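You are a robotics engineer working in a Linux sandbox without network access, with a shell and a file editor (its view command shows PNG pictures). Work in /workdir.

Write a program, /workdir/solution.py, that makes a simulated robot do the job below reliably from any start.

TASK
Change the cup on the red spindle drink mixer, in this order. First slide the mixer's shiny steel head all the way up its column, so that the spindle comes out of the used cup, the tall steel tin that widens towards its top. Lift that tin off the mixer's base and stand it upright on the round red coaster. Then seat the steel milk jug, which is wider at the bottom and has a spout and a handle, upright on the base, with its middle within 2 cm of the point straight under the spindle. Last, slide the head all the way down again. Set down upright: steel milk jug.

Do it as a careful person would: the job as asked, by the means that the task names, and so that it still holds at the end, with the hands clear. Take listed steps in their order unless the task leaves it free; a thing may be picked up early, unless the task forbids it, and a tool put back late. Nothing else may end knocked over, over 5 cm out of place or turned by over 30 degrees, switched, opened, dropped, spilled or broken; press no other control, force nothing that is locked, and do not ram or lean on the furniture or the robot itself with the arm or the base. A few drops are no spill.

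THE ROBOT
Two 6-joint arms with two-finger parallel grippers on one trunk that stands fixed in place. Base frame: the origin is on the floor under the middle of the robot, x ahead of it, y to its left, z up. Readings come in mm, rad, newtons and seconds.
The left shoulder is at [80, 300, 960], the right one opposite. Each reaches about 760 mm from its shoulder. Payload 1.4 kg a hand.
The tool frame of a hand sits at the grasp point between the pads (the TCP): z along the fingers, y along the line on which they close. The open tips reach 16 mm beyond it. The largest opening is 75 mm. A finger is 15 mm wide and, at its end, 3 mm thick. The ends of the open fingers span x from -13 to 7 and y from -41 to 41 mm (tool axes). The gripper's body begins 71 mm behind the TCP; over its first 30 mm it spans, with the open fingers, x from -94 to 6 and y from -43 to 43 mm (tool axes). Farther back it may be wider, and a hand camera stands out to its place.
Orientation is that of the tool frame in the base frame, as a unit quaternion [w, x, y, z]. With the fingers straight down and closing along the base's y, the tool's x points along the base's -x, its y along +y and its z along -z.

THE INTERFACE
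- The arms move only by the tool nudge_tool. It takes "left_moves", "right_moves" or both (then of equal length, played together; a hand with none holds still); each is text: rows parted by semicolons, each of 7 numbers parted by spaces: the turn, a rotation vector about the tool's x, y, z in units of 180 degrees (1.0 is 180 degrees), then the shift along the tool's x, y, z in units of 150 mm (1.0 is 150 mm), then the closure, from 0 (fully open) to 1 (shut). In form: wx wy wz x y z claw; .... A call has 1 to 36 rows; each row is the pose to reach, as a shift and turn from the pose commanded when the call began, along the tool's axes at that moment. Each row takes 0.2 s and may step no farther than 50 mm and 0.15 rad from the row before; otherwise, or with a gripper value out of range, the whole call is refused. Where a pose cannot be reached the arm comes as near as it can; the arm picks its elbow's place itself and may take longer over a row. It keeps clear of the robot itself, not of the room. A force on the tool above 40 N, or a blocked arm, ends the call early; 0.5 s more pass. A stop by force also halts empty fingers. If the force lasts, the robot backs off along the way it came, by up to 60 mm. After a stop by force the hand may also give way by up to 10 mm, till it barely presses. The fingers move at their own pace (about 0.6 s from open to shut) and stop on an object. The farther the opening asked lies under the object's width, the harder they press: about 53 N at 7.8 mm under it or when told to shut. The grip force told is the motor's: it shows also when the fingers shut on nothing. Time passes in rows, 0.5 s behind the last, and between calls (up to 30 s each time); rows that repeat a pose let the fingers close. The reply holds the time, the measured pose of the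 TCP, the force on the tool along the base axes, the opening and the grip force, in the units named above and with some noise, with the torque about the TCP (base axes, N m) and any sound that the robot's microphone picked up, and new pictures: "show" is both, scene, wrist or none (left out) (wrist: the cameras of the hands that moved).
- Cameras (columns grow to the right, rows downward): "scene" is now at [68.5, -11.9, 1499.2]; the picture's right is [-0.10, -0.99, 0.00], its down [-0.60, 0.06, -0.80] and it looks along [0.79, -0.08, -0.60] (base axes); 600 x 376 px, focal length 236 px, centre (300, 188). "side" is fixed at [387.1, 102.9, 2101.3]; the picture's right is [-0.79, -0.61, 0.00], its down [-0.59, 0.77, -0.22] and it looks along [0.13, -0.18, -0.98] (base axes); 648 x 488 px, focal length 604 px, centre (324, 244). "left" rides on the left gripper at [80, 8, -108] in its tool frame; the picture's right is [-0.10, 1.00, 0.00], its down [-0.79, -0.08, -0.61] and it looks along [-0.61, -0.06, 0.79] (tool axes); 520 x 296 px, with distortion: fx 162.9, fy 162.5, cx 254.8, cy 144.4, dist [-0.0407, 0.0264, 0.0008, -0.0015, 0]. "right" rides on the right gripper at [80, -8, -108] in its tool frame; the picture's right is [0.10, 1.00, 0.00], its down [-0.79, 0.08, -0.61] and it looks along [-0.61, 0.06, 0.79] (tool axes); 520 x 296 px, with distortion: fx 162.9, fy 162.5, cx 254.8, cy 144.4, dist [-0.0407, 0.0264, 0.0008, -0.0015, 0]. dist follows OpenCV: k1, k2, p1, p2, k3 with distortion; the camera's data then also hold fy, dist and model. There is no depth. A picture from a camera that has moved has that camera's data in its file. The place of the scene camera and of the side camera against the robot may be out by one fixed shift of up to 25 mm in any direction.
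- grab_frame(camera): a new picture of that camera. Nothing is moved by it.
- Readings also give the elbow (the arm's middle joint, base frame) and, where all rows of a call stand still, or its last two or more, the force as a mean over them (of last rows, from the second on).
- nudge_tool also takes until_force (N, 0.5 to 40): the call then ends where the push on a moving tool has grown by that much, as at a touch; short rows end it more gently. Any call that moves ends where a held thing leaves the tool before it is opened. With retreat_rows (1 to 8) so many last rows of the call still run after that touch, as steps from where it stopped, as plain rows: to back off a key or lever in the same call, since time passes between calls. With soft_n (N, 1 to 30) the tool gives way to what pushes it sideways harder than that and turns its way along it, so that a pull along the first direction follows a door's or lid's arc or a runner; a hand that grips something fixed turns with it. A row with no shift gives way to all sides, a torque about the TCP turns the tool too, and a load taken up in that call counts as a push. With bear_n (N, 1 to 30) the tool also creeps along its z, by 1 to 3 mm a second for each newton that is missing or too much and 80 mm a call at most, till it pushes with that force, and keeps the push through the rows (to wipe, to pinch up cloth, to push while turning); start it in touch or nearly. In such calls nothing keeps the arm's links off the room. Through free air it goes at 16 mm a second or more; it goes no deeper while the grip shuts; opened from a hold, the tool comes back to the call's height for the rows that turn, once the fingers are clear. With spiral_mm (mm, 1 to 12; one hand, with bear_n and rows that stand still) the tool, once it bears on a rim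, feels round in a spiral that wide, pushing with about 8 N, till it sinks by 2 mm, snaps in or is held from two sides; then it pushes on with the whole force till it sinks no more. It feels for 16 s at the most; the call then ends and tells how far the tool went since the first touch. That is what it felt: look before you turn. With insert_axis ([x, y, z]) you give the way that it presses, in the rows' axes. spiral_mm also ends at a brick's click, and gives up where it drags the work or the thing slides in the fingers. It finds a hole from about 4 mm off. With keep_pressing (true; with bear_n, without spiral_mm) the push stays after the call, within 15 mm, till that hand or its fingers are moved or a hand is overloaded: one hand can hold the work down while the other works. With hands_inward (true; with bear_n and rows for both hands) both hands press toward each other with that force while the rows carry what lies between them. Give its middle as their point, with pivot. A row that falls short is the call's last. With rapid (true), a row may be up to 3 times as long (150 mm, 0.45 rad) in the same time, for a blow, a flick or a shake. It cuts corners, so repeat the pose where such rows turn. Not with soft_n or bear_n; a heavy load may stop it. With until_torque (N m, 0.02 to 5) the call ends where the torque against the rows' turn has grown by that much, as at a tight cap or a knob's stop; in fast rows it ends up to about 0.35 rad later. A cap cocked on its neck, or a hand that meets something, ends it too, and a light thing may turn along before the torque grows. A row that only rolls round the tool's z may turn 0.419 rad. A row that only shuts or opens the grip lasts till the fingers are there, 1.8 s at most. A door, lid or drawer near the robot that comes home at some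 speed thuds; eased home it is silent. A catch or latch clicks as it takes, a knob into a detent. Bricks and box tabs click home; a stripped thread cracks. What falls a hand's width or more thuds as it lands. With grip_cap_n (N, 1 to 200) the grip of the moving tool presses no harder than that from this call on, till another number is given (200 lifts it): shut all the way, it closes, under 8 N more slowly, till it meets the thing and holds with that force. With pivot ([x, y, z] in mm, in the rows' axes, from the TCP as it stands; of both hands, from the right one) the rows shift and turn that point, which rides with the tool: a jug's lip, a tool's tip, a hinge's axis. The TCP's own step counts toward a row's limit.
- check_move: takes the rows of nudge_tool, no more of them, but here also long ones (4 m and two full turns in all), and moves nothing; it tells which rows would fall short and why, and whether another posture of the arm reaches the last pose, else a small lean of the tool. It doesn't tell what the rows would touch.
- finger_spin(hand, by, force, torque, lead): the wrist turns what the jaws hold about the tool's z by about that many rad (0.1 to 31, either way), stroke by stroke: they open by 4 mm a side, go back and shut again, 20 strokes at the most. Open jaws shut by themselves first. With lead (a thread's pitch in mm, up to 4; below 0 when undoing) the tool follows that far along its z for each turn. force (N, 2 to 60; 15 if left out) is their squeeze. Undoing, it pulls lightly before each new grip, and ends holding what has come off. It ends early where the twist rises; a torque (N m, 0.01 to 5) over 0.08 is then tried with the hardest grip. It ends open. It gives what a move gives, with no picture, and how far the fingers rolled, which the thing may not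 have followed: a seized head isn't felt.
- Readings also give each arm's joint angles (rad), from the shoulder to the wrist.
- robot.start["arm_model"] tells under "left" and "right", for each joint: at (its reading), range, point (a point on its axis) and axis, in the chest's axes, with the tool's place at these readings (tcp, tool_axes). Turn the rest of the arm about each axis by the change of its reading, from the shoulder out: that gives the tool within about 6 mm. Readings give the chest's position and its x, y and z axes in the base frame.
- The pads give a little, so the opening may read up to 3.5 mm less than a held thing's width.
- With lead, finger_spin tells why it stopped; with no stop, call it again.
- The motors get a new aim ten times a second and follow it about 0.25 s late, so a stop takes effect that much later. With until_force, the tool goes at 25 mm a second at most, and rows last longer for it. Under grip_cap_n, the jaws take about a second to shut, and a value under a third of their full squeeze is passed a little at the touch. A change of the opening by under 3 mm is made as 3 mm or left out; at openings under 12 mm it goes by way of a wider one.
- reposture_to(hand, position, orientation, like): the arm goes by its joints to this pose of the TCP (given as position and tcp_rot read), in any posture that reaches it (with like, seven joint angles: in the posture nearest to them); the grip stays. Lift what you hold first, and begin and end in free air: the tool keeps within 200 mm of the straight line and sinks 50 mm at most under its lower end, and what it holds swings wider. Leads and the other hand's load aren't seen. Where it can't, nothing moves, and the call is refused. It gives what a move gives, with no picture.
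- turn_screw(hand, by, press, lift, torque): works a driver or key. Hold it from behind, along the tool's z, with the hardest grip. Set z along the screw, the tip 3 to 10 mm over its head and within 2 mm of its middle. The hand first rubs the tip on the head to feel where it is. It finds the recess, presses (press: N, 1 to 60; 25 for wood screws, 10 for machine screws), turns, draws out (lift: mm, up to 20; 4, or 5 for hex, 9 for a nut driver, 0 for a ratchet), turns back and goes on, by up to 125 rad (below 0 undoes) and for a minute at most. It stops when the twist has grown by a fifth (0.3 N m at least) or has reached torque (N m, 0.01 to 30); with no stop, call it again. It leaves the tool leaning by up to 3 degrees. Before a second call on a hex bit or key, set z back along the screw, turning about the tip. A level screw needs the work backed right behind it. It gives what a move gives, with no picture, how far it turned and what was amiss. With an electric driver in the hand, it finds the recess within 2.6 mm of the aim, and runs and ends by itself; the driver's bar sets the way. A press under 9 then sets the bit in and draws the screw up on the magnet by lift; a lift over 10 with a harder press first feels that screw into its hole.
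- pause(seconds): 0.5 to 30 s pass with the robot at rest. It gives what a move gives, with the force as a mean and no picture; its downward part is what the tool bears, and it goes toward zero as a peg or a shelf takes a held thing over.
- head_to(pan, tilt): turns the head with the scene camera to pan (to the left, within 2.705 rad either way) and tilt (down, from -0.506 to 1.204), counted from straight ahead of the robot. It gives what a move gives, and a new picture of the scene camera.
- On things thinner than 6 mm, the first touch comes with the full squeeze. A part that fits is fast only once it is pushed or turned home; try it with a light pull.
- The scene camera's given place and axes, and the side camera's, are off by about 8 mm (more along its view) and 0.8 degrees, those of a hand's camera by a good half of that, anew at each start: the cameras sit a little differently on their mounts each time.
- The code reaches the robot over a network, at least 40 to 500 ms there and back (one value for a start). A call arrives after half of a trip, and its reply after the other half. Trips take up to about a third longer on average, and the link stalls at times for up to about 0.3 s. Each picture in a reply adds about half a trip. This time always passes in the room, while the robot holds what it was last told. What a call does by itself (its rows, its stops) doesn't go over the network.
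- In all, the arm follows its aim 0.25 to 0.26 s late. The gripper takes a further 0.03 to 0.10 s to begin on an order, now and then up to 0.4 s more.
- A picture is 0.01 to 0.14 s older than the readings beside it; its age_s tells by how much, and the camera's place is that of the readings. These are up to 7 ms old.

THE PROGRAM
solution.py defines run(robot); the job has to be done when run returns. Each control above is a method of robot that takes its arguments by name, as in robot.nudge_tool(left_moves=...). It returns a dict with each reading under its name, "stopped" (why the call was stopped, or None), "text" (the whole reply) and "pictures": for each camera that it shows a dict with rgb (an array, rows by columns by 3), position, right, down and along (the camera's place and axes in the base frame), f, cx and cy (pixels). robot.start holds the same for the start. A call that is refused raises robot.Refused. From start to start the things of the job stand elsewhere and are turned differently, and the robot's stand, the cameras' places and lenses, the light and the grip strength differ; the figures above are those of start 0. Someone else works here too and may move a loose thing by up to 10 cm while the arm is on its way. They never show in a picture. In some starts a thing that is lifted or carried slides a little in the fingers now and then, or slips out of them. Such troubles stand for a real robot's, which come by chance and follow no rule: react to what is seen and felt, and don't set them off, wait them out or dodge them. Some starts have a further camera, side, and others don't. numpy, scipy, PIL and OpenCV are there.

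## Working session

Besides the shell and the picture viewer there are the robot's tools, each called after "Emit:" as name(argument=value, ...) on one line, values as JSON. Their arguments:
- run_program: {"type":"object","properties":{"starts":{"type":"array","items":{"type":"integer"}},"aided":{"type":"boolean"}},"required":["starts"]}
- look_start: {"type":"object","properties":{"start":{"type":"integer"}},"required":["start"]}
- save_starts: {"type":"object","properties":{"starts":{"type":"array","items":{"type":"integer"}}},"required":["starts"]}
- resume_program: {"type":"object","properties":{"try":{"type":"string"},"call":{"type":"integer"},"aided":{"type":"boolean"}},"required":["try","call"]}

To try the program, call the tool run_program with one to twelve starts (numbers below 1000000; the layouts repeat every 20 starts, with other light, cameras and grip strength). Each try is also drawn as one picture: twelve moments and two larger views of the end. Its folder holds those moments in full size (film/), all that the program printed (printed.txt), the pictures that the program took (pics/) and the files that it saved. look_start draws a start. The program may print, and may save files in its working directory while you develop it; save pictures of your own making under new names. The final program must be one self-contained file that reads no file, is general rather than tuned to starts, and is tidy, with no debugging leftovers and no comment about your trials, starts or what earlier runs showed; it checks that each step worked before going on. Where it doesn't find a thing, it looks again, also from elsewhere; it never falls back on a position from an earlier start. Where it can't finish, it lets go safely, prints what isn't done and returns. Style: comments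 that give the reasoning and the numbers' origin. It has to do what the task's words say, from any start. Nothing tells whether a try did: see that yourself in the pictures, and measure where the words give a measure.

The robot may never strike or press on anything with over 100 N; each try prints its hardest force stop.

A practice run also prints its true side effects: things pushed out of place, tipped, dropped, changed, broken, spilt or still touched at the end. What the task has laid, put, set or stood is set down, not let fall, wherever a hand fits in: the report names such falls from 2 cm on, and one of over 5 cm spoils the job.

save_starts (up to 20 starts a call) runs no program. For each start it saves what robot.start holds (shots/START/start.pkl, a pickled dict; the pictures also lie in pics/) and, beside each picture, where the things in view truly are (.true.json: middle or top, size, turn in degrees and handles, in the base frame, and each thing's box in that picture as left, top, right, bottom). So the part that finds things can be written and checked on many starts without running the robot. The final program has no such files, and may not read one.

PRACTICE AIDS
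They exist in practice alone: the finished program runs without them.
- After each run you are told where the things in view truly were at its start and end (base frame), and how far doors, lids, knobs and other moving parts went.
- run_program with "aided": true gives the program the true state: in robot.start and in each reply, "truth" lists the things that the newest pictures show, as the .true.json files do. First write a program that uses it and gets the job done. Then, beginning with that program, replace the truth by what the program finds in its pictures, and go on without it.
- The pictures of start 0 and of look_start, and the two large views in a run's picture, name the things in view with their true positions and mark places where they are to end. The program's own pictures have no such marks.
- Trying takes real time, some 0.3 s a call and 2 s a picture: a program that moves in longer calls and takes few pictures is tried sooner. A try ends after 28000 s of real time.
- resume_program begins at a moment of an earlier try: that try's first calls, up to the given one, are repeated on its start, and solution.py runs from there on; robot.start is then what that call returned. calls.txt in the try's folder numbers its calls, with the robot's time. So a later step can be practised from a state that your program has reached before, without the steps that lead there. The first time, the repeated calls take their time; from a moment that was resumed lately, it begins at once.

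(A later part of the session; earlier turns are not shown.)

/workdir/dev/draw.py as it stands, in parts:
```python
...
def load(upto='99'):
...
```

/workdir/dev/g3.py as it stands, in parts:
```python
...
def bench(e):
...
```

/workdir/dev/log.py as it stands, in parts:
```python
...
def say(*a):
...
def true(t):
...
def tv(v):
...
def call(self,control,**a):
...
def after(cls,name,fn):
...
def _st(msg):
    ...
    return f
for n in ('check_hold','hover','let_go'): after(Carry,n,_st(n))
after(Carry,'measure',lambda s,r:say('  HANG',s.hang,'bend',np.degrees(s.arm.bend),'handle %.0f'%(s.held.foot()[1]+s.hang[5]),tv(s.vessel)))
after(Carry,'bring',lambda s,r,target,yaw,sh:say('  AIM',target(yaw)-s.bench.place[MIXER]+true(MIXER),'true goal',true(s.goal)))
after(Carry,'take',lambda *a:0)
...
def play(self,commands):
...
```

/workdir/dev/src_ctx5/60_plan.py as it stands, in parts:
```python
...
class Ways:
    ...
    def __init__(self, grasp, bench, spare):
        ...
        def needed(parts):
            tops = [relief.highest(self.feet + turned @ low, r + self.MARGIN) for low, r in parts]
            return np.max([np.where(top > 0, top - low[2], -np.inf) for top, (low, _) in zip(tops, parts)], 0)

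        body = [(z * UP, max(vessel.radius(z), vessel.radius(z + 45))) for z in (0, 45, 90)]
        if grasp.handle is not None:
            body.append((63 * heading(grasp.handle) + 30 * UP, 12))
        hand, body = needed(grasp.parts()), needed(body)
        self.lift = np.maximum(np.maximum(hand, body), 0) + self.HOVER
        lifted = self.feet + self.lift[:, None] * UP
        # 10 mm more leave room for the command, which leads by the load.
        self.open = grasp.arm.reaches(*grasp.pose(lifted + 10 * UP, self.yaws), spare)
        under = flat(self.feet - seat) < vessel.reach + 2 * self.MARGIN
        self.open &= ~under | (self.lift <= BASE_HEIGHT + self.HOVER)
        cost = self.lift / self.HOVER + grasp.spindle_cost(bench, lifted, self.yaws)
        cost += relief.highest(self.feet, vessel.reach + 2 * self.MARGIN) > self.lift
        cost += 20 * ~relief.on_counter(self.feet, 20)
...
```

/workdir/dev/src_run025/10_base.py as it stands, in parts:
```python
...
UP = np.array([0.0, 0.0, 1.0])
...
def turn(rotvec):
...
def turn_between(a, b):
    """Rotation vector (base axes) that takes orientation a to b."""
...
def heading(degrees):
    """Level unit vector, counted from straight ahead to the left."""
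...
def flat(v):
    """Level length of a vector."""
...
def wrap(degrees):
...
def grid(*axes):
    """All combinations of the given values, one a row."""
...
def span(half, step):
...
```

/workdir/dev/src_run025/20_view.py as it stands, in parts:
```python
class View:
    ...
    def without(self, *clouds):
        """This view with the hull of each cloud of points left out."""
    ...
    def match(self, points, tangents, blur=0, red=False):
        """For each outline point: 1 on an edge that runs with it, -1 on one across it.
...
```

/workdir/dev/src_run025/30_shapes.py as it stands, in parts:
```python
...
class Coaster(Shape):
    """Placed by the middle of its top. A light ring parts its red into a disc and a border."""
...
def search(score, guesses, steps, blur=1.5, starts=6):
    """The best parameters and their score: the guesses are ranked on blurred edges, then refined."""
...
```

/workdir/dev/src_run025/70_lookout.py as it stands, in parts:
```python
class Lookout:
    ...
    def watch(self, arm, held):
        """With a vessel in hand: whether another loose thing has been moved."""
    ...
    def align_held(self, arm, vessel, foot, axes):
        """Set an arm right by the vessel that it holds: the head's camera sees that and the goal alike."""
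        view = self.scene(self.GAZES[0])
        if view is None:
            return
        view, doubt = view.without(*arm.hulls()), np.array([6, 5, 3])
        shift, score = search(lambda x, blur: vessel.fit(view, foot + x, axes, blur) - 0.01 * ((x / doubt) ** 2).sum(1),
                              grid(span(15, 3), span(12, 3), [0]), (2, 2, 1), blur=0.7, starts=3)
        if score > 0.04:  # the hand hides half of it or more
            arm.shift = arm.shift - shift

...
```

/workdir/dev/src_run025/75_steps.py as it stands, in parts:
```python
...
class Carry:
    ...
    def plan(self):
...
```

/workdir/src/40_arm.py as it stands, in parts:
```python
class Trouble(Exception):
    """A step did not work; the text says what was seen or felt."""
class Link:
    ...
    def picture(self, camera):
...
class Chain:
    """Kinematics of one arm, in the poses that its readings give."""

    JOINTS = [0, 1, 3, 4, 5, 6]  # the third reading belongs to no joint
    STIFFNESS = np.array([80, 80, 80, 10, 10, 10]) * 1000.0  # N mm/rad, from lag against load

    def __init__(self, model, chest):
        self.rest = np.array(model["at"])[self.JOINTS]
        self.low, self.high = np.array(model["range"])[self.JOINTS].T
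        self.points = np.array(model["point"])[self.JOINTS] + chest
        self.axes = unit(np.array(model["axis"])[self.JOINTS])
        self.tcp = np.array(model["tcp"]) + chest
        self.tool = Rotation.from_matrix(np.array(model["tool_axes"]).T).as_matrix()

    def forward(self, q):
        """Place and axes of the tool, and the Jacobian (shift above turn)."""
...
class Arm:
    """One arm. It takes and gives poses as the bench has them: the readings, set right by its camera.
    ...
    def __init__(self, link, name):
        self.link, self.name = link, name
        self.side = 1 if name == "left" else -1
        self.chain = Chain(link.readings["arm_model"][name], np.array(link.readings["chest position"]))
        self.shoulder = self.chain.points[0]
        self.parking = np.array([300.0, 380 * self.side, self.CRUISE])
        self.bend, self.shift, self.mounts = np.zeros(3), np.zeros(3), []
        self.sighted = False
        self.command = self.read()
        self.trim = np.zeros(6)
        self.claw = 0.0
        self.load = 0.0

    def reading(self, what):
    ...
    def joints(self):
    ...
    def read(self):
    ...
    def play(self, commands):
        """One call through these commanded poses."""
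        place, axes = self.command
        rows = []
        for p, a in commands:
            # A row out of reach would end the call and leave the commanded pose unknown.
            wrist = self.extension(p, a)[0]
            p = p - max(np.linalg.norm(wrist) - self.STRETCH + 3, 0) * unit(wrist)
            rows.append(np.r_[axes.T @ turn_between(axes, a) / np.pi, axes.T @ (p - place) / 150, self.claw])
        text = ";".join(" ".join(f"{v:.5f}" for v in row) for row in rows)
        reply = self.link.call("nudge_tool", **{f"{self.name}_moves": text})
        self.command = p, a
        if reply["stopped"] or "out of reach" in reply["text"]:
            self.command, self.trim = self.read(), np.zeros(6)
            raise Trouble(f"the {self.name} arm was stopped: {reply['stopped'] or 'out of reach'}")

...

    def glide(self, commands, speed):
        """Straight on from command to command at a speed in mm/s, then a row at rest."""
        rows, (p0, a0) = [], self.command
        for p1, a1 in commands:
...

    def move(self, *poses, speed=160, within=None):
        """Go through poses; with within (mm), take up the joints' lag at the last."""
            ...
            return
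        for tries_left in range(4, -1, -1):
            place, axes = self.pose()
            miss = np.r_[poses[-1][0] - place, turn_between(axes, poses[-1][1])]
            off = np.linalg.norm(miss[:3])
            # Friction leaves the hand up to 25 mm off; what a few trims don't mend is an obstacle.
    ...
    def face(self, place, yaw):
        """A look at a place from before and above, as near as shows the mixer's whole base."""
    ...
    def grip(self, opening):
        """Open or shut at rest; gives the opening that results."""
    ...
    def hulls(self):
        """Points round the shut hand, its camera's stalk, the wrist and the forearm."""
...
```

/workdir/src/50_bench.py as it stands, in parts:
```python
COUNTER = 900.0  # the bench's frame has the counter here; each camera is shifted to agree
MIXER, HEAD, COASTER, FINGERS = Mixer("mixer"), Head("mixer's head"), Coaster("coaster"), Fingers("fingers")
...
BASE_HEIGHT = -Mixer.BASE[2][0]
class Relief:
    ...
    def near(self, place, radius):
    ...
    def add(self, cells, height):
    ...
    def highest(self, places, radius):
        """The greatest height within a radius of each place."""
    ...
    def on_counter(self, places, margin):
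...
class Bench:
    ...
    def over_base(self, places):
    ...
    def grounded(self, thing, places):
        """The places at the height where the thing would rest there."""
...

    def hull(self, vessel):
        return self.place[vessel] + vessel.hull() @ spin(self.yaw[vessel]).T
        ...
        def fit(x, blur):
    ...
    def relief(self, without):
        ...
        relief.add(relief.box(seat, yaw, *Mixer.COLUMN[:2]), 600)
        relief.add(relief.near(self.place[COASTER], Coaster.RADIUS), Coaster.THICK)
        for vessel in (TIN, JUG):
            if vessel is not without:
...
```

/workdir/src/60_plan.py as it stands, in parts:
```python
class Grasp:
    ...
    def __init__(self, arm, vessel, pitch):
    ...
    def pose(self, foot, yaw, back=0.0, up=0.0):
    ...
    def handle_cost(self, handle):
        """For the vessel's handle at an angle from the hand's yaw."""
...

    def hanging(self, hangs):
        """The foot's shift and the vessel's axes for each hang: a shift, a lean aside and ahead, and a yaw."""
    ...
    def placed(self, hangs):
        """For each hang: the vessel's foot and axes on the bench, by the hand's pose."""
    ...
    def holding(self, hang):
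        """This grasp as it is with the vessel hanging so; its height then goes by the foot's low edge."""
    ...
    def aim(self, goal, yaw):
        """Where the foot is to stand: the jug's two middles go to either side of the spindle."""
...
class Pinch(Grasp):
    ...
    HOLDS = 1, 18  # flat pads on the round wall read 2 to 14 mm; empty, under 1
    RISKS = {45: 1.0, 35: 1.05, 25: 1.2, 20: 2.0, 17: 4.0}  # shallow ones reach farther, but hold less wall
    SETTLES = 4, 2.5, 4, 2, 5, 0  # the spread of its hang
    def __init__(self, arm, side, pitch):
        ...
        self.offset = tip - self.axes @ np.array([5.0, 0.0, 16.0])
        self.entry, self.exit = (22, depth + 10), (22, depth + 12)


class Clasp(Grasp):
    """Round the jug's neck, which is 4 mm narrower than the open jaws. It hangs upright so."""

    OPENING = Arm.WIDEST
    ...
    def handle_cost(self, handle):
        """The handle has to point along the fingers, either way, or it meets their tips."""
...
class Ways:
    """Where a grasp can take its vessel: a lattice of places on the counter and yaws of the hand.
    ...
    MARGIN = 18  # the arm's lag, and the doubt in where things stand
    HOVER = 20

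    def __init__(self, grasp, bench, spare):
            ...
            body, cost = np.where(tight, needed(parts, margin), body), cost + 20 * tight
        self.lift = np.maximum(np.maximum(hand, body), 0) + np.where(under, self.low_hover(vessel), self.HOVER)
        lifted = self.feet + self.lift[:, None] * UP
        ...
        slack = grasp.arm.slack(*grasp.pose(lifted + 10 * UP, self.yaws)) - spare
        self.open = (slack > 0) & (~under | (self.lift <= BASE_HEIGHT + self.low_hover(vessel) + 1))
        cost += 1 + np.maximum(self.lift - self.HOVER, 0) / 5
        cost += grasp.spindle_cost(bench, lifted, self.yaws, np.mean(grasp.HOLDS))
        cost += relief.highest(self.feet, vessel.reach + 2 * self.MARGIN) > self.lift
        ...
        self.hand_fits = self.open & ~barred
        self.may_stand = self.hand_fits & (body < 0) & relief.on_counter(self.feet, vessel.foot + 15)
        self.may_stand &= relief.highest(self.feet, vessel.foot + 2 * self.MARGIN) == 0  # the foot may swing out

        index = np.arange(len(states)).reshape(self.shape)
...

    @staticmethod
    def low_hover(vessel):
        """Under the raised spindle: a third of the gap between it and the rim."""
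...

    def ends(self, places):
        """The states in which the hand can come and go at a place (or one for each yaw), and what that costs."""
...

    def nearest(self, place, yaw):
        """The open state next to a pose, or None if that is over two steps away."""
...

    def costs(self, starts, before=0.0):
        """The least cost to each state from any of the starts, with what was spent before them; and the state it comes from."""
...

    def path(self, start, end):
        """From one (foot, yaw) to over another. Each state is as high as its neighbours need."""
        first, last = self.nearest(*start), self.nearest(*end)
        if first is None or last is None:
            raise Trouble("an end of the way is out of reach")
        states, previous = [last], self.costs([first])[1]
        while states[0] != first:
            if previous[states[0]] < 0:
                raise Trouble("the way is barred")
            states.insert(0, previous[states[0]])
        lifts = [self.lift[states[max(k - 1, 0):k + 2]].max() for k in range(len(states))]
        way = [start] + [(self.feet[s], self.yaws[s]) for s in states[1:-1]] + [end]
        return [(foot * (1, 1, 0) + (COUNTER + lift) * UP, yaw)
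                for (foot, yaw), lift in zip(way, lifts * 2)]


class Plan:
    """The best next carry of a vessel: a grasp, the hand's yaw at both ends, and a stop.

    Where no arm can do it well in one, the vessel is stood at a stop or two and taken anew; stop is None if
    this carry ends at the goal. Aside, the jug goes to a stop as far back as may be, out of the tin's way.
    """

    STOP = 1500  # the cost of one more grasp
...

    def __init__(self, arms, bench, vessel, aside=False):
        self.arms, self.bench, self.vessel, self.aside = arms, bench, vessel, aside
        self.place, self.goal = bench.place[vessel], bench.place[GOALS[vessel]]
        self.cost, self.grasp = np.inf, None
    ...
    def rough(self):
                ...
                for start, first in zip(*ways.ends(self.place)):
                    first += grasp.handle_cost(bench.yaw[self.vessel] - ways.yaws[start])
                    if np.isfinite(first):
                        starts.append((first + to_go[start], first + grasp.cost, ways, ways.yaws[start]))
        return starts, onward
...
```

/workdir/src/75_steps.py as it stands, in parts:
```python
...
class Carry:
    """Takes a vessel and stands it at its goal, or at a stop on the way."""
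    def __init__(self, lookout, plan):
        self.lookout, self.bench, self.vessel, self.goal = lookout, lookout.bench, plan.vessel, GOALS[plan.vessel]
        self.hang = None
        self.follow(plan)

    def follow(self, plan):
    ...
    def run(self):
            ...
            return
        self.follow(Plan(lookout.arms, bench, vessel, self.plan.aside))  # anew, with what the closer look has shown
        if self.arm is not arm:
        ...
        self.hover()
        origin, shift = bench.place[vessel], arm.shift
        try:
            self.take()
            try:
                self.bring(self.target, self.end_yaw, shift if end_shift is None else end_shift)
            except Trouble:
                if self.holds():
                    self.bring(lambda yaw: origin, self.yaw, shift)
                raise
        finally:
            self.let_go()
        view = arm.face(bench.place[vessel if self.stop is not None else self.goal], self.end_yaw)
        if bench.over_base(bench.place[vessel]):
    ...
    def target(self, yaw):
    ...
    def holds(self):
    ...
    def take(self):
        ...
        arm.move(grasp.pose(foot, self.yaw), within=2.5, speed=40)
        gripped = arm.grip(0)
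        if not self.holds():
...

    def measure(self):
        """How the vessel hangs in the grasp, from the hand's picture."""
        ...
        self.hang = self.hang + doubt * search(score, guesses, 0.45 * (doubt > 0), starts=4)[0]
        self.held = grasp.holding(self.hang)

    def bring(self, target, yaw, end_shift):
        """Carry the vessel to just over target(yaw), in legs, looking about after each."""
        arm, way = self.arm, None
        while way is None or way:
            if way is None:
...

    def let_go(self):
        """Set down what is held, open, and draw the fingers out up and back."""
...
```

View /tmp/fr.png

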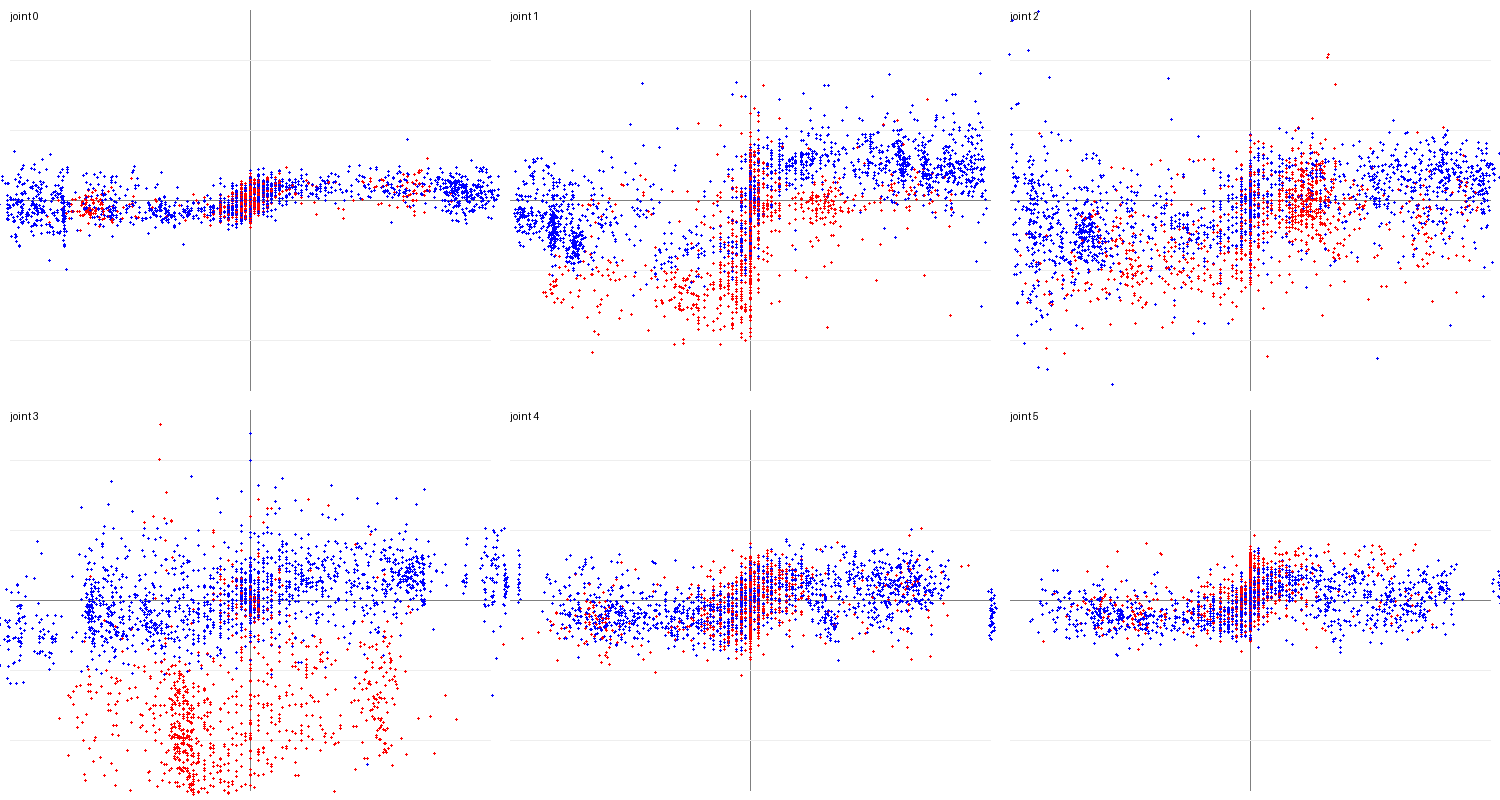

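```bash
cd /workdir; cat > dev/fr3.py <<'E'
import pickle,numpy as np
np.set_printoptions(precision=1,suppress=True,linewidth=200)
o=pickle.load(open('dev/fr.pkl','rb'))
K=np.array([80,80,80,10,10,10])*1000.
for j in (0,1,2,3,4):
    res=[];fs=[]
    for run in sorted({(r[0],r[2]) for r in o}):
        R=[r for r in o if (r[0],r[2])==run and 0.004<abs(r[6][j])<0.25 and r[10][0]>450 and np.sign(r[6][j])==np.sign(r[8][j]) and r[10][2]<1150]
        if len(R)<25: continue
        A=np.array([[np.sign(r[6][j]),1,(r[3] and r[4]<30)*r[9][2,j]/K[j]*1000,(r[3] and r[4]>30)*r[9][2,j]/K[j]*1000] for r in R]); y=np.array([r[7][j]*1000 for r in R])
        x=np.linalg.lstsq(A,y,rcond=None)[0]; fs.append(x); res+=list(y-A@x)
    fs=np.array(fs); print('joint',j,len(fs),'f,bias,tin,jug median',np.median(fs,0),'sd',fs.std(0),'resid sd %.1f'%np.std(res),'mad %.1f'%(1.48*np.median(np.abs(res))))
    if j in (1,2): print(fs[:,0])
# levers
print('z levers',np.median([r[9][2] for r in o if r[3]],0))
E
python3 dev/fr3.py; python3 - <<'E'
import re,glob,numpy as np
for v,lo,hi in (('tin',1,18),('jug',62,74)):
    e=[];z=[]
    for f in glob.glob('/workdir/runs/02[36]_start*/dbg.txt'):
        for l in open(f):
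            m=re.search(r'check_hold foot \[([^\]]*)\] op ([\d.]+) trim .*T\[([^\]]*)\] tilt (\d+)',l)
            if m and lo<float(m.group(2))<hi:
                b=np.array(m.group(1).split(),float); t=np.array(m.group(3).split(),float)
                if 908<t[2]<919 or t[2]>921: e.append(b[2]-t[2])
    print(v,len(e),np.percentile(e,[1,5,25,50,75,95,99]))
E
```

```text
joint 0 7 f,bias,tin,jug median [3.1 0.2 0.  0. ] sd [0.6 0.3 0.  0. ] resid sd 2.4 mad 2.0
joint 1 18 f,bias,tin,jug median [12.1  0.2  1.5  1.9] sd [1.7 3.6 0.8 0.5] resid sd 7.7 mad 5.4
[12.1  6.5 13.  13.4 12.2 11.  14.6 12.  12.7 10.6 11.4 11.3 11.3 11.5 14.7 12.3 12.1 12.2]
joint 2 20 f,bias,tin,jug median [ 7.1 -1.3  1.1  1.7] sd [1.6 3.5 0.8 0.8] resid sd 7.9 mad 6.5
[7.2 9.  8.  1.9 6.2 6.  7.9 4.6 7.9 9.  7.1 6.1 8.4 6.7 6.9 7.  7.  9.5 7.7 7. ]
joint 3 24 f,bias,tin,jug median [4.9 1.4 1.5 2.1] sd [2.4 2.6 0.4 0.5] resid sd 11.1 mad 8.4
joint 4 19 f,bias,tin,jug median [4.3 0.3 1.5 1.6] sd [1.3 1.  2.6 6.8] resid sd 4.3 mad 4.0
z levers [   0.  -574.2 -447.7 -197.9   -1.     2.3]
tin 184 [-3.834 -2.385  0.375  1.9    3.9    8.74  17.774]
jug 123 [-7.696 -3.6   -1.25   1.3    3.05   7.97  13.102]
```

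```bash
cd /workdir; cat > dev/h1.py <<'E'
import pickle,sys,glob,re,numpy as np
np.set_printoptions(precision=1,suppress=True,linewidth=200)
rows=[]
for d in sorted(glob.glob('runs/02[2-6]_start*')):
    try: L=pickle.load(open(d+'/log.pkl','rb'))
    except Exception: continue
    bel={}
    for l in open(d+'/dbg.txt'):
        m=re.match(r'\s*[\d.]+\s+(\d+)\s+check_hold foot \[([^\]]*)\].*T\[([^\]]*)\]',l)
        if m: bel[int(m.group(1))]=float(m.group(2).split()[2])-float(m.group(3).split()[2])
    for h in ('left','right'):
        ref=None
        for k,r in enumerate(L):
            if h+'_opening' not in r or not r.get('truth'): continue
            j=[t for t in r['truth'] if t['name'] in('steel milk jug','mixing tin') and np.linalg.norm(np.subtract(t['centre'],r[h+'_position']))<100]
            if r[h+'_gripper_force']<30 or r[h+'_opening']<1: ref=None; continue
            if not j: continue
            j=j[0]; p=np.array(r[h+'_position'])
            if ref is None: ref=p,j['centre'][2],r[h+'_opening'],None; continue
            if k+1 in bel and j['centre'][2]-ref[1]>3:
                rows.append((j['name'][-3:],h,np.linalg.norm((p-ref[0])[:2]),p[2]-ref[0][2]-(j['centre'][2]-ref[1]),bel[k+1],r[h+'_opening']-ref[2]))
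for v in ('tin','jug'):
  for h in ('left','right'):
    for lo,hi in ((0,30),(30,140),(140,250),(250,600)):
        R=np.array([r[3:] for r in rows if r[0]==v and r[1]==h and lo<=r[2]<hi])
        if len(R): print(v,h,lo,hi,len(R),'rel',np.percentile(R[:,0],[5,50,95]),'bel',np.percentile(R[:,1],[5,50,95]),'dop',np.percentile(R[:,2],[2,10,50,90,98]))
E
python3 dev/h1.py
```

```text
tin left 0 30 33 rel [ 0.2  1.4 17.2] bel [-1.7  0.8 17.1] dop [-4.8 -2.4  0.   0.   0. ]
tin left 30 140 22 rel [-0.6  0.8  1.9] bel [-1.3  1.6  5.2] dop [-2.6 -0.7  0.   0.   0. ]
tin left 140 250 54 rel [-0.3  1.2  3.2] bel [-0.8  2.7  9.1] dop [-3.2 -1.5  0.   0.   0. ]
tin left 250 600 42 rel [-0.5  0.4  2. ] bel [-2.6  2.   6.3] dop [-1.8 -1.7 -0.4  0.   0. ]
tin right 0 30 21 rel [0.9 1.6 2.9] bel [0.1 3.3 9.9] dop [-1.3 -1.1  0.   0.   0. ]
tin right 30 140 21 rel [-1.   1.3  2.5] bel [-0.9  1.3  3.5] dop [-1.3 -1.2 -0.2  0.   0. ]
tin right 140 250 5 rel [-1.7  0.6  2. ] bel [-1.6  1.2  1.9] dop [-1.4 -1.3  0.   0.   0. ]
tin right 250 600 8 rel [-0.6  2.6  5.9] bel [0.2 2.6 6. ] dop [-0.9 -0.8 -0.1  0.   0. ]
jug left 0 30 5 rel [1.  1.7 6.7] bel [1.1 2.9 9. ] dop [-0.9 -0.6  0.   0.   0. ]
jug left 30 140 9 rel [0.7 1.5 7.9] bel [1.3 3.3 8.6] dop [-1.1 -1.   0.   0.   0. ]
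jug left 140 250 3 rel [6.8 7.2 7.7] bel [6.2 6.6 8.7] dop [-1.1 -1.1 -1.1 -1.1 -1.1]
jug right 0 30 25 rel [0.6 2.2 3.1] bel [-3.1  3.   4.8] dop [-0.3  0.   0.   0.   0. ]
jug right 30 140 37 rel [0.  1.1 3.2] bel [-2.7  2.   5.2] dop [-1.1 -0.9  0.   0.   0. ]
jug right 140 250 72 rel [-1.5  0.4  4.4] bel [-2.9  0.6  5.2] dop [0. 0. 0. 0. 0.]
jug right 250 600 31 rel [-1.3  1.   5.9] bel [-3.6  2.2 10.8] dop [-2.5 -2.5  0.   0.   0. ]
```

```bash
cd /workdir; cp -r src dev/src_run026
python3 - <<'E'
import re
def sub(f,a,b,n=1):
    s=open(f).read(); assert s.count(a)>=1,(f,a); open(f,'w').write(s.replace(a,b) if n==0 else s.replace(a,b,n))
f='src/40_arm.py'
sub(f,'''  # N mm/rad, from lag against load
''','''  # N mm/rad, from lag against load
    FRICTION = np.array([3, 11, 7, 4, 4, 4]) / 1000  # rad, by which each trails its command
''')
sub(f,'''        self.trim = np.zeros(6)
        self.claw = 0.0
''','''        self.trim = np.zeros(6)
        self.going = np.zeros(6)  # the way that each joint last turned
        self.claw = 0.0
''')
sub(f,'''        reply = self.link.call("nudge_tool", **{f"{self.name}_moves": text})
        self.command = p, a
''','''        before = self.joints()
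        reply = self.link.call("nudge_tool", **{f"{self.name}_moves": text})
        turned = self.joints() - before
        self.command, self.going = (p, a), np.where(np.abs(turned) > 0.0015, np.sign(turned), self.going)
''')
sub(f,'''    def move(self, *poses, speed=160, within=None):''','''    def miss(self, place, axes):
        """The shift and turn from the hand to a pose."""
        now = self.pose()
        return np.r_[place - now[0], turn_between(now[1], axes)]

    def inch(self, place, axes):
        """A short step that keeps to its line: a joint that has to turn back is first led across its friction."""
        jacobian = self.chain.forward(self.joints())[2]
        change = np.linalg.lstsq(jacobian, self.miss(place, axes), rcond=None)[0]
        going = np.where(np.abs(change) > 0.004, np.sign(change), self.going)
        across = jacobian @ (Chain.FRICTION * (going - self.going))
        self.trim = self.trim + across
        self.play([(self.command[0] + across[:3], turn(across[3:]) @ self.command[1])]
                  + line(self.command[0] + across[:3], turn(across[3:]) @ self.command[1], *self.aim(place, axes), 40))
        miss, self.going = self.miss(place, axes), going
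        self.trim = self.trim + 0.7 * miss  # the rest is chance
        if np.linalg.norm(miss[:3]) > 20 or np.linalg.norm(self.trim[:3]) > 50:
            raise Trouble(f"the {self.name} hand is held up")

    def move(self, *poses, speed=160, within=None):''')
sub(f,'''            place, axes = self.pose()
            miss = np.r_[poses[-1][0] - place, turn_between(axes, poses[-1][1])]
''','''            miss = self.miss(*poses[-1])
''')
s=open(f).read()
a=s.index('    def glide(self'); b=s.index('    def miss(self')
s=s[:a]+'''    def glide(self, commands, speed, start=None):
        """Straight on from command to command at a speed in mm/s, then a row at rest; start is a row before them."""
        rows, (p0, a0) = ([start], start) if start else ([], self.command)
        for p1, a1 in commands:
            w = turn_between(a0, a1)
            # A row takes 0.2 s; turns go at 1 rad for each 300 mm.
            n = int(max(np.linalg.norm(p1 - p0), 300 * np.linalg.norm(w)) / (0.2 * speed)) + 1
            rows += [(p0 + f * (p1 - p0), turn(f * w) @ a0) for f in np.arange(1, n + 1) / n]
            p0, a0 = p1, a1
        rows.append((p0, a0))
        for k in range(0, len(rows), 36):
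            self.play(rows[k:k + 36])

'''+s[b:]
a=s.index('        self.play([(self.command[0] + across'); b=s.index('        miss, self.going =')
s=s[:a]+'''        self.glide([self.aim(place, axes)], 40, (self.command[0] + across[:3], turn(across[3:]) @ self.command[1]))
'''+s[b:]
open(f,'w').write(s)

f='src/50_bench.py'
sub(f,'''    def hull(self, vessel):''','''    def firm(self, vessel, places):
        """Whether a vessel would stand on one level there, with 8 mm to spare."""
        around = places[..., None, :] + (vessel.foot + 8) * heading(np.arange(0, 360, 30))
        return np.ptp(self.grounded(vessel, around)[..., 2], axis=-1) == 0

    def hull(self, vessel):''')
sub(f,'''        relief.add(relief.near(self.place[COASTER], Coaster.RADIUS), Coaster.THICK)
''','''        # A foot that hangs too low would ride up on the base, but push the coaster: so that counts as twice as thick.
        relief.add(relief.near(self.place[COASTER], Coaster.RADIUS), 2 * Coaster.THICK)
''')

f='src/60_plan.py'
sub(f,'RISKS = {45: 1.0, 35: 1.05, 25: 1.2, 20: 2.0, 17: 4.0}','RISKS = {45: 1.0, 35: 1.05, 30: 1.1, 25: 1.3, 20: 2.0, 17: 4.0}')
sub(f,'''    HOVER = 20
''','''    HOVER = 10  # half the fingers' depth: after a slip it still stands between them
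''')
sub(f,'''np.maximum(np.maximum(hand, body), 0) + np.where(under, self.low_hover(vessel), self.HOVER)''','''np.maximum(np.maximum(hand, body), 0) + self.HOVER''')
sub(f,'''        self.open = (slack > 0) & (~under | (self.lift <= BASE_HEIGHT + self.low_hover(vessel) + 1))
        cost += 1 + np.maximum(self.lift - self.HOVER, 0) / 5
''','''        self.open = (slack > 0) & (~under | (self.lift <= BASE_HEIGHT + self.HOVER))
        self.firm = bench.firm(vessel, self.feet[::len(self.YAWS)]).repeat(len(self.YAWS))
        on_base = self.firm & bench.over_base(self.feet) & (cost == 0)
        # Where it could fall far or on an edge, a good hold counts the more.
        cost += 1 + (self.lift - self.HOVER - on_base * BASE_HEIGHT) / 5 * grasp.risk ** 3
''')
sub(f,'''        self.may_stand = self.hand_fits & (body < 0) & relief.on_counter(self.feet, vessel.foot + 15)
        self.may_stand &= relief.highest(self.feet, vessel.foot + 2 * self.MARGIN) == 0  # the foot may swing out
''','''        clear = (body < 0) & (relief.highest(self.feet, vessel.foot + 2 * self.MARGIN) == 0)  # the foot may swing out
        self.may_stand = self.hand_fits & (clear | on_base) & relief.on_counter(self.feet, vessel.foot + 15)
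''')
s=open(f).read()
a=s.index('    @staticmethod\n    def low_hover'); b=s.index('    def ends(self')
s=s[:a]+s[b:]
a=s.index('    def nearest(self'); b=s.index('    def costs(self')
s=s[:a]+'''    def nearest(self, place, yaw, among=True, within=2 * STEP):
        """The open state next to a pose, or None if that is too far away."""
        off = np.where(self.open & among, np.hypot(flat(self.feet - place), self.yaws - yaw), np.inf)
        return np.argmin(off) if off.min() < within else None

'''+s[b:]
a=s.index('    def path(self'); b=s.index('class Plan:')
s=s[:a]+'''    def path(self, start, end):
        """From one (foot, yaw) to over another, with its corners rounded."""
        first, last = self.nearest(*start), self.nearest(*end)
        if first is None or last is None:
            raise Trouble("an end of the way is out of reach")
        states, previous = [last], self.costs([first])[1]
        while states[0] != first:
            if previous[states[0]] < 0:
                raise Trouble("the way is barred")
            states.insert(0, previous[states[0]])
        states = [first, *states[1:-1], last]
        way = np.column_stack([self.feet[states], self.yaws[states]])
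        way[[0, -1]] = np.r_[start], np.r_[end]
        way[1:-1] = (way[:-2] + 2 * way[1:-1] + way[2:]) / 4
        # It rises a step early, and sinks as soon as the margin allows.
        lifts = np.pad(self.lift[states], 1, mode="edge")
        way[:, 2] = COUNTER + np.max([lifts[:-2] - BASE_HEIGHT, lifts[1:-1], lifts[2:]], 0)
        return [(state[:3], state[3]) for state in way]


'''+s[b:]
open(f,'w').write(s)
sub(f,'''    def __init__(self, arms, bench, vessel, aside=False):
        self.arms, self.bench, self.vessel, self.aside = arms, bench, vessel, aside
''','''    def __init__(self, arms, bench, vessel, aside=False, ready=None):
        self.arms, self.bench, self.vessel, self.aside, self.ready = arms, bench, vessel, aside, ready
''')
sub(f,'''                    first += grasp.handle_cost(bench.yaw[self.vessel] - ways.yaws[start])
''','''                    first += grasp.handle_cost(bench.yaw[self.vessel] - ways.yaws[start])
                    first += self.STOP / 3 * (self.ready not in (None, grasp.arm))
''')
sub(f,'''out of the tin's way.
    """''','''out of the tin's way.
    An arm that is ready before the vessel is preferred.
    """''')

f='src/70_lookout.py'
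sub(f,'''        view, doubt = view.without(*arm.hulls()), np.array([6, 5, 3])
        shift, score = search(lambda x, blur: vessel.fit(view, foot + x, axes, blur) - 0.01 * ((x / doubt) ** 2).sum(1),
                              grid(span(15, 3), span(12, 3), [0]), (2, 2, 1), blur=0.7, starts=3)
''','''        view = view.without(*arm.hulls())
        shift, score = search(lambda x, blur: vessel.fit(view, foot + x, axes, blur) - 0.01 * (flat(x) / 5.5) ** 2,
                              grid(span(15, 3), span(12, 3), [0]), (2, 2, 0), blur=0.7, starts=3)
''')

f='src/75_steps.py'
s=open(f).read()
s=s.replace('''        self.hang = None
        self.follow(plan)''','''        self.hang = self.datum = self.opening = None
        self.follow(plan)''')
s=s.replace("Plan(lookout.arms, bench, vessel, self.plan.aside))  # anew, with what the closer look has shown","Plan(lookout.arms, bench, vessel, self.plan.aside, arm))  # anew, after the closer look")
a=s.index('        origin, shift = bench.place[vessel], arm.shift'); b=s.index('        view = arm.face(bench.place[vessel if')
s=s[:a]+'''        try:
            self.take()
            self.bring(arm.shift if end_shift is None else end_shift)
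        except Trouble:
            if self.holds() and self.hang is not None:
                self.retreat()
            raise
        finally:
            self.let_go()
'''+s[b:]
a=s.index('        gripped = arm.grip(0)'); b=s.index('    def measure(self)')
s=s[:a]+'''        self.opening = arm.grip(0)
        if not self.holds():
            raise Trouble(f"the fingers didn't shut on the {self.vessel.name}")
        self.hang = np.r_[np.zeros(5), wrap(self.bench.yaw[self.vessel] - self.yaw)]
        self.datum = foot[2] + grasp.offset[2] - arm.read()[0][2] - 1  # the arm flexes by 1 mm under the load
        self.held, arm.load = grasp.holding(self.hang), self.vessel.weight
        for _ in range(4):
            self.step(foot + Ways.HOVER * UP, self.yaw, grasp.settling(self.opening))
            if abs(self.bench.place[self.vessel][2] - foot[2] - Ways.HOVER) < 4:
                break
        self.opening = arm.reading("opening")
        self.measure()

    def level(self):
        """The readings tell the rise since the grasp within 2 mm, better than any picture."""
        arm = self.arm
        arm.shift = arm.shift + (arm.pose()[0][2] + self.hang[2] - arm.read()[0][2] - self.datum) * UP

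    def step(self, foot, yaw, give=1.0):
        """A short step with the vessel, too short to drag it over should it slip; then the hold is checked.

        A slide shows in the opening: 6 mm along the jug's cone, or of wall out of a pinch, take 1 mm off it.
        """
        arm = self.arm
        self.level()
        try:
            arm.inch(*self.held.pose(foot, yaw))
        finally:
            foot, yaw = self.held.foot()
            self.bench.place[self.vessel], self.bench.yaw[self.vessel] = foot, yaw + self.hang[5]
        if not self.holds():
            raise Trouble(f"the {self.vessel.name} has slipped out of the fingers")
        if abs(arm.reading("opening") - self.opening) > give:
            raise Trouble(f"the {self.vessel.name} has slid in the fingers")

'''+s[b:]
a=s.index('    def bring(self'); b=s.index('    def let_go(self)')
s=s[:a]+'''    def bring(self, end_shift):
        """Carry the vessel to just over its target, looking about after every six steps."""
        arm, ways = self.arm, Ways(self.held, self.bench, self.plan.spare - 12)
        yaws = ways.yaws[ways.ends(self.target(self.end_yaw))[0]]
        yaw = min(yaws, key=lambda other: abs(other - self.end_yaw), default=self.end_yaw)
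        way = ways.path(self.held.foot(), (self.target(yaw), yaw))[1:]
        for left, state in zip(range(len(way), 0, -1), way):
            # The arm's error goes over from that seen at the start to that seen at the end.
            arm.shift = arm.shift + (end_shift - arm.shift) / left
            self.step(*state)
            if left % 6 == 1 and self.lookout.watch(arm, self.vessel):
                raise Trouble("something has been moved meanwhile")
        self.measure()
        self.lookout.align_held(arm, self.vessel, *self.grasp.placed(self.hang[None]))
        for _ in range(5):
            self.step(self.target(yaw) + Ways.HOVER * UP, yaw)
            if flat(self.bench.place[self.vessel] - self.target(yaw)) < 2.5:
                break

    def retreat(self):
        """Off any edge, to the nearest place where the vessel can stand."""
        foot, yaw = self.held.foot()
        if self.bench.firm(self.vessel, foot) and foot[2] < self.bench.grounded(self.vessel, foot)[2] + 45:
            return
        ways = Ways(self.held, self.bench, self.plan.spare - 12)
        end = ways.nearest(foot, yaw, ways.firm, np.inf)
        for state in ways.path((foot, yaw), (ways.feet[end], ways.yaws[end]))[1:]:
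            self.step(*state, give=np.inf)

    def lower(self):
        """Down in short steps until the hand sinks no more. Friction also holds it at times, so
        above where the foot should touch, three steps have to gain nothing."""
        (foot, yaw), still = self.held.foot(), 0
        ground = self.bench.grounded(self.vessel, foot)
        for _ in range(20):
            height = self.held.foot()[0][2] - ground[2]
            self.step(ground + (height - 5) * UP, yaw, give=np.inf)
            now = self.held.foot()[0][2] - ground[2]
            still = still + 1 if height - now < 1.5 else 0
            if still >= (1 if now < 2.5 else 3) or now < -5:
                return

'''+s[b:]
s=s.replace('''        self.held = grasp.holding(self.hang)

    def bring''','''        self.held = grasp.holding(self.hang)
        self.level()
        if self.hang[2] < -8:
            raise Trouble(f"the {vessel.name} hangs too low in the fingers")

    def bring''')
open(f,'w').write(s)
f='src/60_plan.py'
sub(f,'''    def hanging(self, hangs):''','''    def settling(self, opening):
        """By how much the opening may change as the vessel is lifted."""
        return 1.0

    def hanging(self, hangs):''')
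sub(f,'''        self.entry, self.exit = (22, depth + 10), (22, depth + 12)
''','''        self.entry, self.exit = (22, depth + 10), (22, depth + 12)

    def settling(self, opening):
        """The tin turns a little between the pads, till the wall lies flattest."""
        return 0.4 * opening
''')
f='dev/log.py'
s=open(f).read()
s=s.replace("for n in ('check_hold','hover','let_go'): after(Carry,n,_st(n))","""for n in ('hover','let_go','retreat'): after(Carry,n,_st(n))
_step=Carry.step
def step(s,foot,yaw,give=1.0):
    try: _step(s,foot,yaw,give)
    except Trouble as e:
        say('!! TROUBLE in step',e); e.told=1; raise
    finally:
        f=s.held.foot()[0]; m=s.bench.place[MIXER]-true(MIXER)
        say('  step foot',f-m,'op',s.arm.reading('opening'),'miss',foot-f,'trim',s.arm.trim[:3],'go',''.join('-0+'[int(g)+1] for g in s.arm.going),tv(s.vessel))
Carry.step=step""")
s=s.replace("lambda s,r,target,yaw,sh:say('  AIM',target(yaw)-","lambda s,r,sh:say('  AIM',s.target(s.held.foot()[1])-")
open(f,'w').write(s)
E
dev/build.sh; cat dev/t2.py; cat dev/lay.py | head -40
```

```text
# whole chain of plans for layouts; with "m<seed>" a random move of tin or jug
from lay import *
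seed=[a for a in sys.argv[1:] if a[0]=='m']; rng=np.random.default_rng(int(seed[0][1:])) if seed else None
def moved(b,v):
    for _ in range(999):
        p=b.place[v]+rng.uniform(30,100)*heading(rng.uniform(0,360)); x,y,_=p-b.place[MIXER]
        if b.over_base(b.place[v]):
            if -42<x<38 and abs(y)<50: return p
            continue
        if p[0]<b.edge+5+v.foot or (x>-70-45 and abs(y)<80+45) or x>20: continue
        if all(flat(p-b.place[o])>105 for o in (TIN,JUG,COASTER) if o is not v): return p
for n in [int(a) for a in sys.argv[1:] if a[0]!='m'] or range(20):
    arms,b=layout(n); t0=time.time()
    out=f"{n} M{f(b.place[MIXER])} J{f(b.place[JUG])} C{f(b.place[COASTER])}"; when=rng.integers(4) if seed else -1
    for k in range(9):
        v=TIN if not b.at_goal(TIN) else JUG
        if b.at_goal(v): break
        pl=plan_carry(arms,b,v); v=pl.vessel
        if k==when:
            b.place[v]=moved(b,v); out+=f" MOVE {v.name} {f(b.place[v])}"; continue
        txt=show(pl,b,v); out+=' | '+txt.split(' c')[0]
        if 'NONE' in txt: break
        b.place[v]=pl.stop if pl.stop is not None else b.place[GOALS[v]]-(v is JUG)*8*heading(b.yaw[v]+pl.end_yaw-pl.yaw); b.yaw[v]+=pl.end_yaw-pl.yaw
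    print(out,'%.0fs'%(time.time()-t0),flush=True)
from draw import *
import json,time
g=load('60'); globals().update({k:v for k,v in g.items() if not k.startswith('__')})
def layout(n):
    S=pickle.load(open(f'shots/{n}/start.pkl','rb')); T={}
    for f in glob.glob(f'shots/{n}/pics/*.true.json'):
        J=json.load(open(f)); J=J if isinstance(J,list) else J.get('things',J)
        for t in J: T[t['name']]=t
    class R: start=S
    link=Link(R); arms=Arm(link,'left'),Arm(link,'right')
    b=Bench(); ft=lambda n:np.r_[T[n]['centre'][:2],T[n]['foot_top_z'][0]]
    b.place={MIXER:ft('mixing tin'),TIN:ft('mixing tin'),JUG:ft('steel milk jug')-[16,0,0],COASTER:ft('cork coaster')+[0,0,5]}; b.edge=b.place[MIXER][0]-195
    return arms,b
f=lambda p:'-' if p is None else '%.0f,%.0f'%tuple(p[:2])
def show(pl,b,v):
    if pl.grasp is None: return 'NONE'
    gr=pl.grasp; hang=np.r_[np.zeros(5),wrap(b.yaw[v]-pl.yaw)]; w=Ways(gr.holding(hang),b,pl.spare-12)
    end=pl.stop if pl.stop is not None else w.grasp.aim(b.place[GOALS[v]],pl.end_yaw)
    try: P=np.array([p for p,_ in w.path((b.place[v],pl.yaw),(end,pl.end_yaw))])
    except Trouble as e: return f'NONE {e}'
    return f"{v.name} {gr.arm.name[0]}{int(np.sign(round(gr.offset[1]))):+d}{'' if pl.spare==6 else ' s%d'%pl.spare} p{gr.pitch} {pl.yaw:.0f}>{pl.end_yaw:.0f} {f(pl.stop)} h{P[:,2].max()-900:.0f} n{(P[:,2]>925).sum()}/{len(P)} c{pl.spent:.0f}/{pl.cost:.0f}"
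```

```bash
cd /workdir; python3 - <<'E'
def sub(f,a,b):
    s=open(f).read(); assert s.count(a)==1,(f,a,s.count(a)); open(f,'w').write(s.replace(a,b))
f='src/60_plan.py'
sub(f,'''        self.open = (slack > 0) & (~under | (self.lift <= BASE_HEIGHT + self.HOVER))
        self.firm = bench.firm(vessel, self.feet[::len(self.YAWS)]).repeat(len(self.YAWS))
''','''        low = self.lift <= BASE_HEIGHT + self.HOVER
        self.open = (slack > 0) & (low | ~under)
        self.firm = bench.firm(vessel, self.feet[::len(self.YAWS)]).repeat(len(self.YAWS))
        self.firm &= low & relief.on_counter(self.feet, vessel.foot + 5)
''')
f='src/75_steps.py'
sub(f,'''        foot, yaw = self.held.foot()
        if self.bench.firm(self.vessel, foot) and foot[2] < self.bench.grounded(self.vessel, foot)[2] + 45:
            return
        ways = Ways(self.held, self.bench, self.plan.spare - 12)
        end = ways.nearest(foot, yaw, ways.firm, np.inf)
        for state in ways.path((foot, yaw), (ways.feet[end], ways.yaws[end]))[1:]:
''','''        start, ways = self.held.foot(), Ways(self.held, self.bench, self.plan.spare - 12)
        end = ways.nearest(*start, among=ways.firm, within=np.inf)
        for state in ways.path(start, (ways.feet[end], ways.yaws[end]))[1:]:
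''')
E
dev/build.sh; cat dev/build.sh; grep -n "def load" -A12 dev/draw.py; (timeout 550 python3 dev/t2.py 14 18 3 4 1 > /tmp/a.txt 2>&1 &) ; timeout 550 python3 dev/t2.py 5 0 11 16 2; sleep 20; cat /tmp/a.txt
```

```text
#!/bin/bash
# build.sh [extra files]
cd /workdir; cat src/*.py "$@" > solution.py; python3 -m py_compile solution.py
4:def load(upto='99'):
5-    g={}
6-    exec(compile(''.join(open(f).read() for f in sorted(glob.glob('/workdir/src/*.py')) if f.split('/')[-1][:2]<=upto),'sol','exec'),g); return g
7-import numpy as np, cv2
8-np.set_printoptions(precision=1,suppress=True,linewidth=200)
9-def dots(v,Ps,sc=3,pad=15,flip=None,box=None):
10-    if not isinstance(Ps,list): Ps=[Ps]
11-    uv=np.concatenate([v.project(P.reshape(-1,3)) for P in Ps]); H,W=v.rgb.shape[:2]
12-    l,t=np.clip(uv.min(0)-pad,0,[W-20,H-20]).astype(int); r,b=np.clip(uv.max(0)+pad,[l+20,t+20],[W,H]).astype(int)
13-    if box: l,t,r,b=box
14-    im=cv2.resize(v.rgb[t:b,l:r],None,fx=sc,fy=sc,interpolation=cv2.INTER_CUBIC)
15-    im=(255*(im/255.)**0.75).astype(np.uint8)
16-    for P,c in zip(Ps,[(0,255,0),(0,255,255),(255,0,255),(255,255,0),(0,0,255)]*3):
5 M670,-190 J587,101 C541,278 | jug l+0 p20 -20>-20 640,-10 h10 n0/8 | tin r-1 p30 10>40 535,95 h30 n9/23 | tin l+1 p45 -20>0 - h20 n0/13 | jug r+0 p20 10>0 - h30 n11/13 43s
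0 M670,-140 J518,72 C617,191 | jug l+0 p20 -20>-20 640,25 h10 n0/9 | tin r-1 p30 0>40 535,100 h30 n10/24 | tin l+1 p45 -20>0 - h20 n0/7 | jug r+0 p20 20>10 - h30 n11/12 39s
11 M720,-240 J554,-65 C708,167 | jug r+0 p20 10>20 690,-75 h10 n0/10 | tin r-1 p25 -10>30 585,0 h30 n10/25 | tin l+1 p30 -30>10 - h20 n0/12 | jug r+0 p20 10>10 - h30 n11/12 40s
16 M720,-240 J603,11 C588,240 | jug r+0 p20 10>20 690,-75 h10 n0/7 | tin r-1 p25 -10>30 585,90 h30 n10/31 | tin l+1 p45 -20>-10 - h20 n0/11 | jug r+0 p20 10>10 - h30 n11/12 42s
2 M620,-190 J535,13 C493,143 | jug r+0 p20 20>30 590,-25 h10 n0/5 | tin r-1 p35 10>30 - h30 n10/30 | jug r+0 p20 20>0 - h30 n11/12 34s
14 M720,-190 J568,67 C607,223 | jug r+0 p20 20>30 690,-25 h10 n0/9 | tin r-1 p25 -10>30 585,95 h30 n10/28 | tin l+1 p45 -20>-10 - h20 n0/10 | jug r+0 p20 20>0 - h30 n11/12 37s
18 M720,-240 J608,-14 C681,168 | jug r+0 p20 10>20 690,-75 h10 n0/6 | tin r-1 p25 -10>30 585,0 h30 n10/25 | tin l+1 p30 -30>-10 - h20 n0/12 | jug r+0 p20 10>10 - h30 n11/12 38s
3 M670,-240 J578,44 C535,252 | jug r+0 p20 10>30 640,-30 h10 n0/6 | tin r-1 p35 -10>30 535,45 h30 n9/23 | tin l+1 p45 -30>-10 - h20 n0/15 | jug r+0 p20 20>10 - h30 n11/15 44s
4 M670,-190 J515,86 C549,314 | jug l+0 p20 -20>-20 640,-25 h10 n0/9 | tin r-1 p30 10>30 535,50 h30 n10/24 | tin l+1 p45 -30>0 - h20 n0/19 | jug r+0 p20 10>0 - h30 n11/12 43s
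1 M670,-190 J515,51 C673,238 | jug l+0 p20 -20>-20 640,-25 h10 n0/9 | tin r-1 p30 10>40 550,95 h30 n10/27 | tin l+1 p35 -20>0 - h20 n0/11 | jug r+0 p20 10>0 - h30 n11/12 44s
```

```bash
cd /workdir; dev/build.sh dev/log.py
```

```text
(no output)
```

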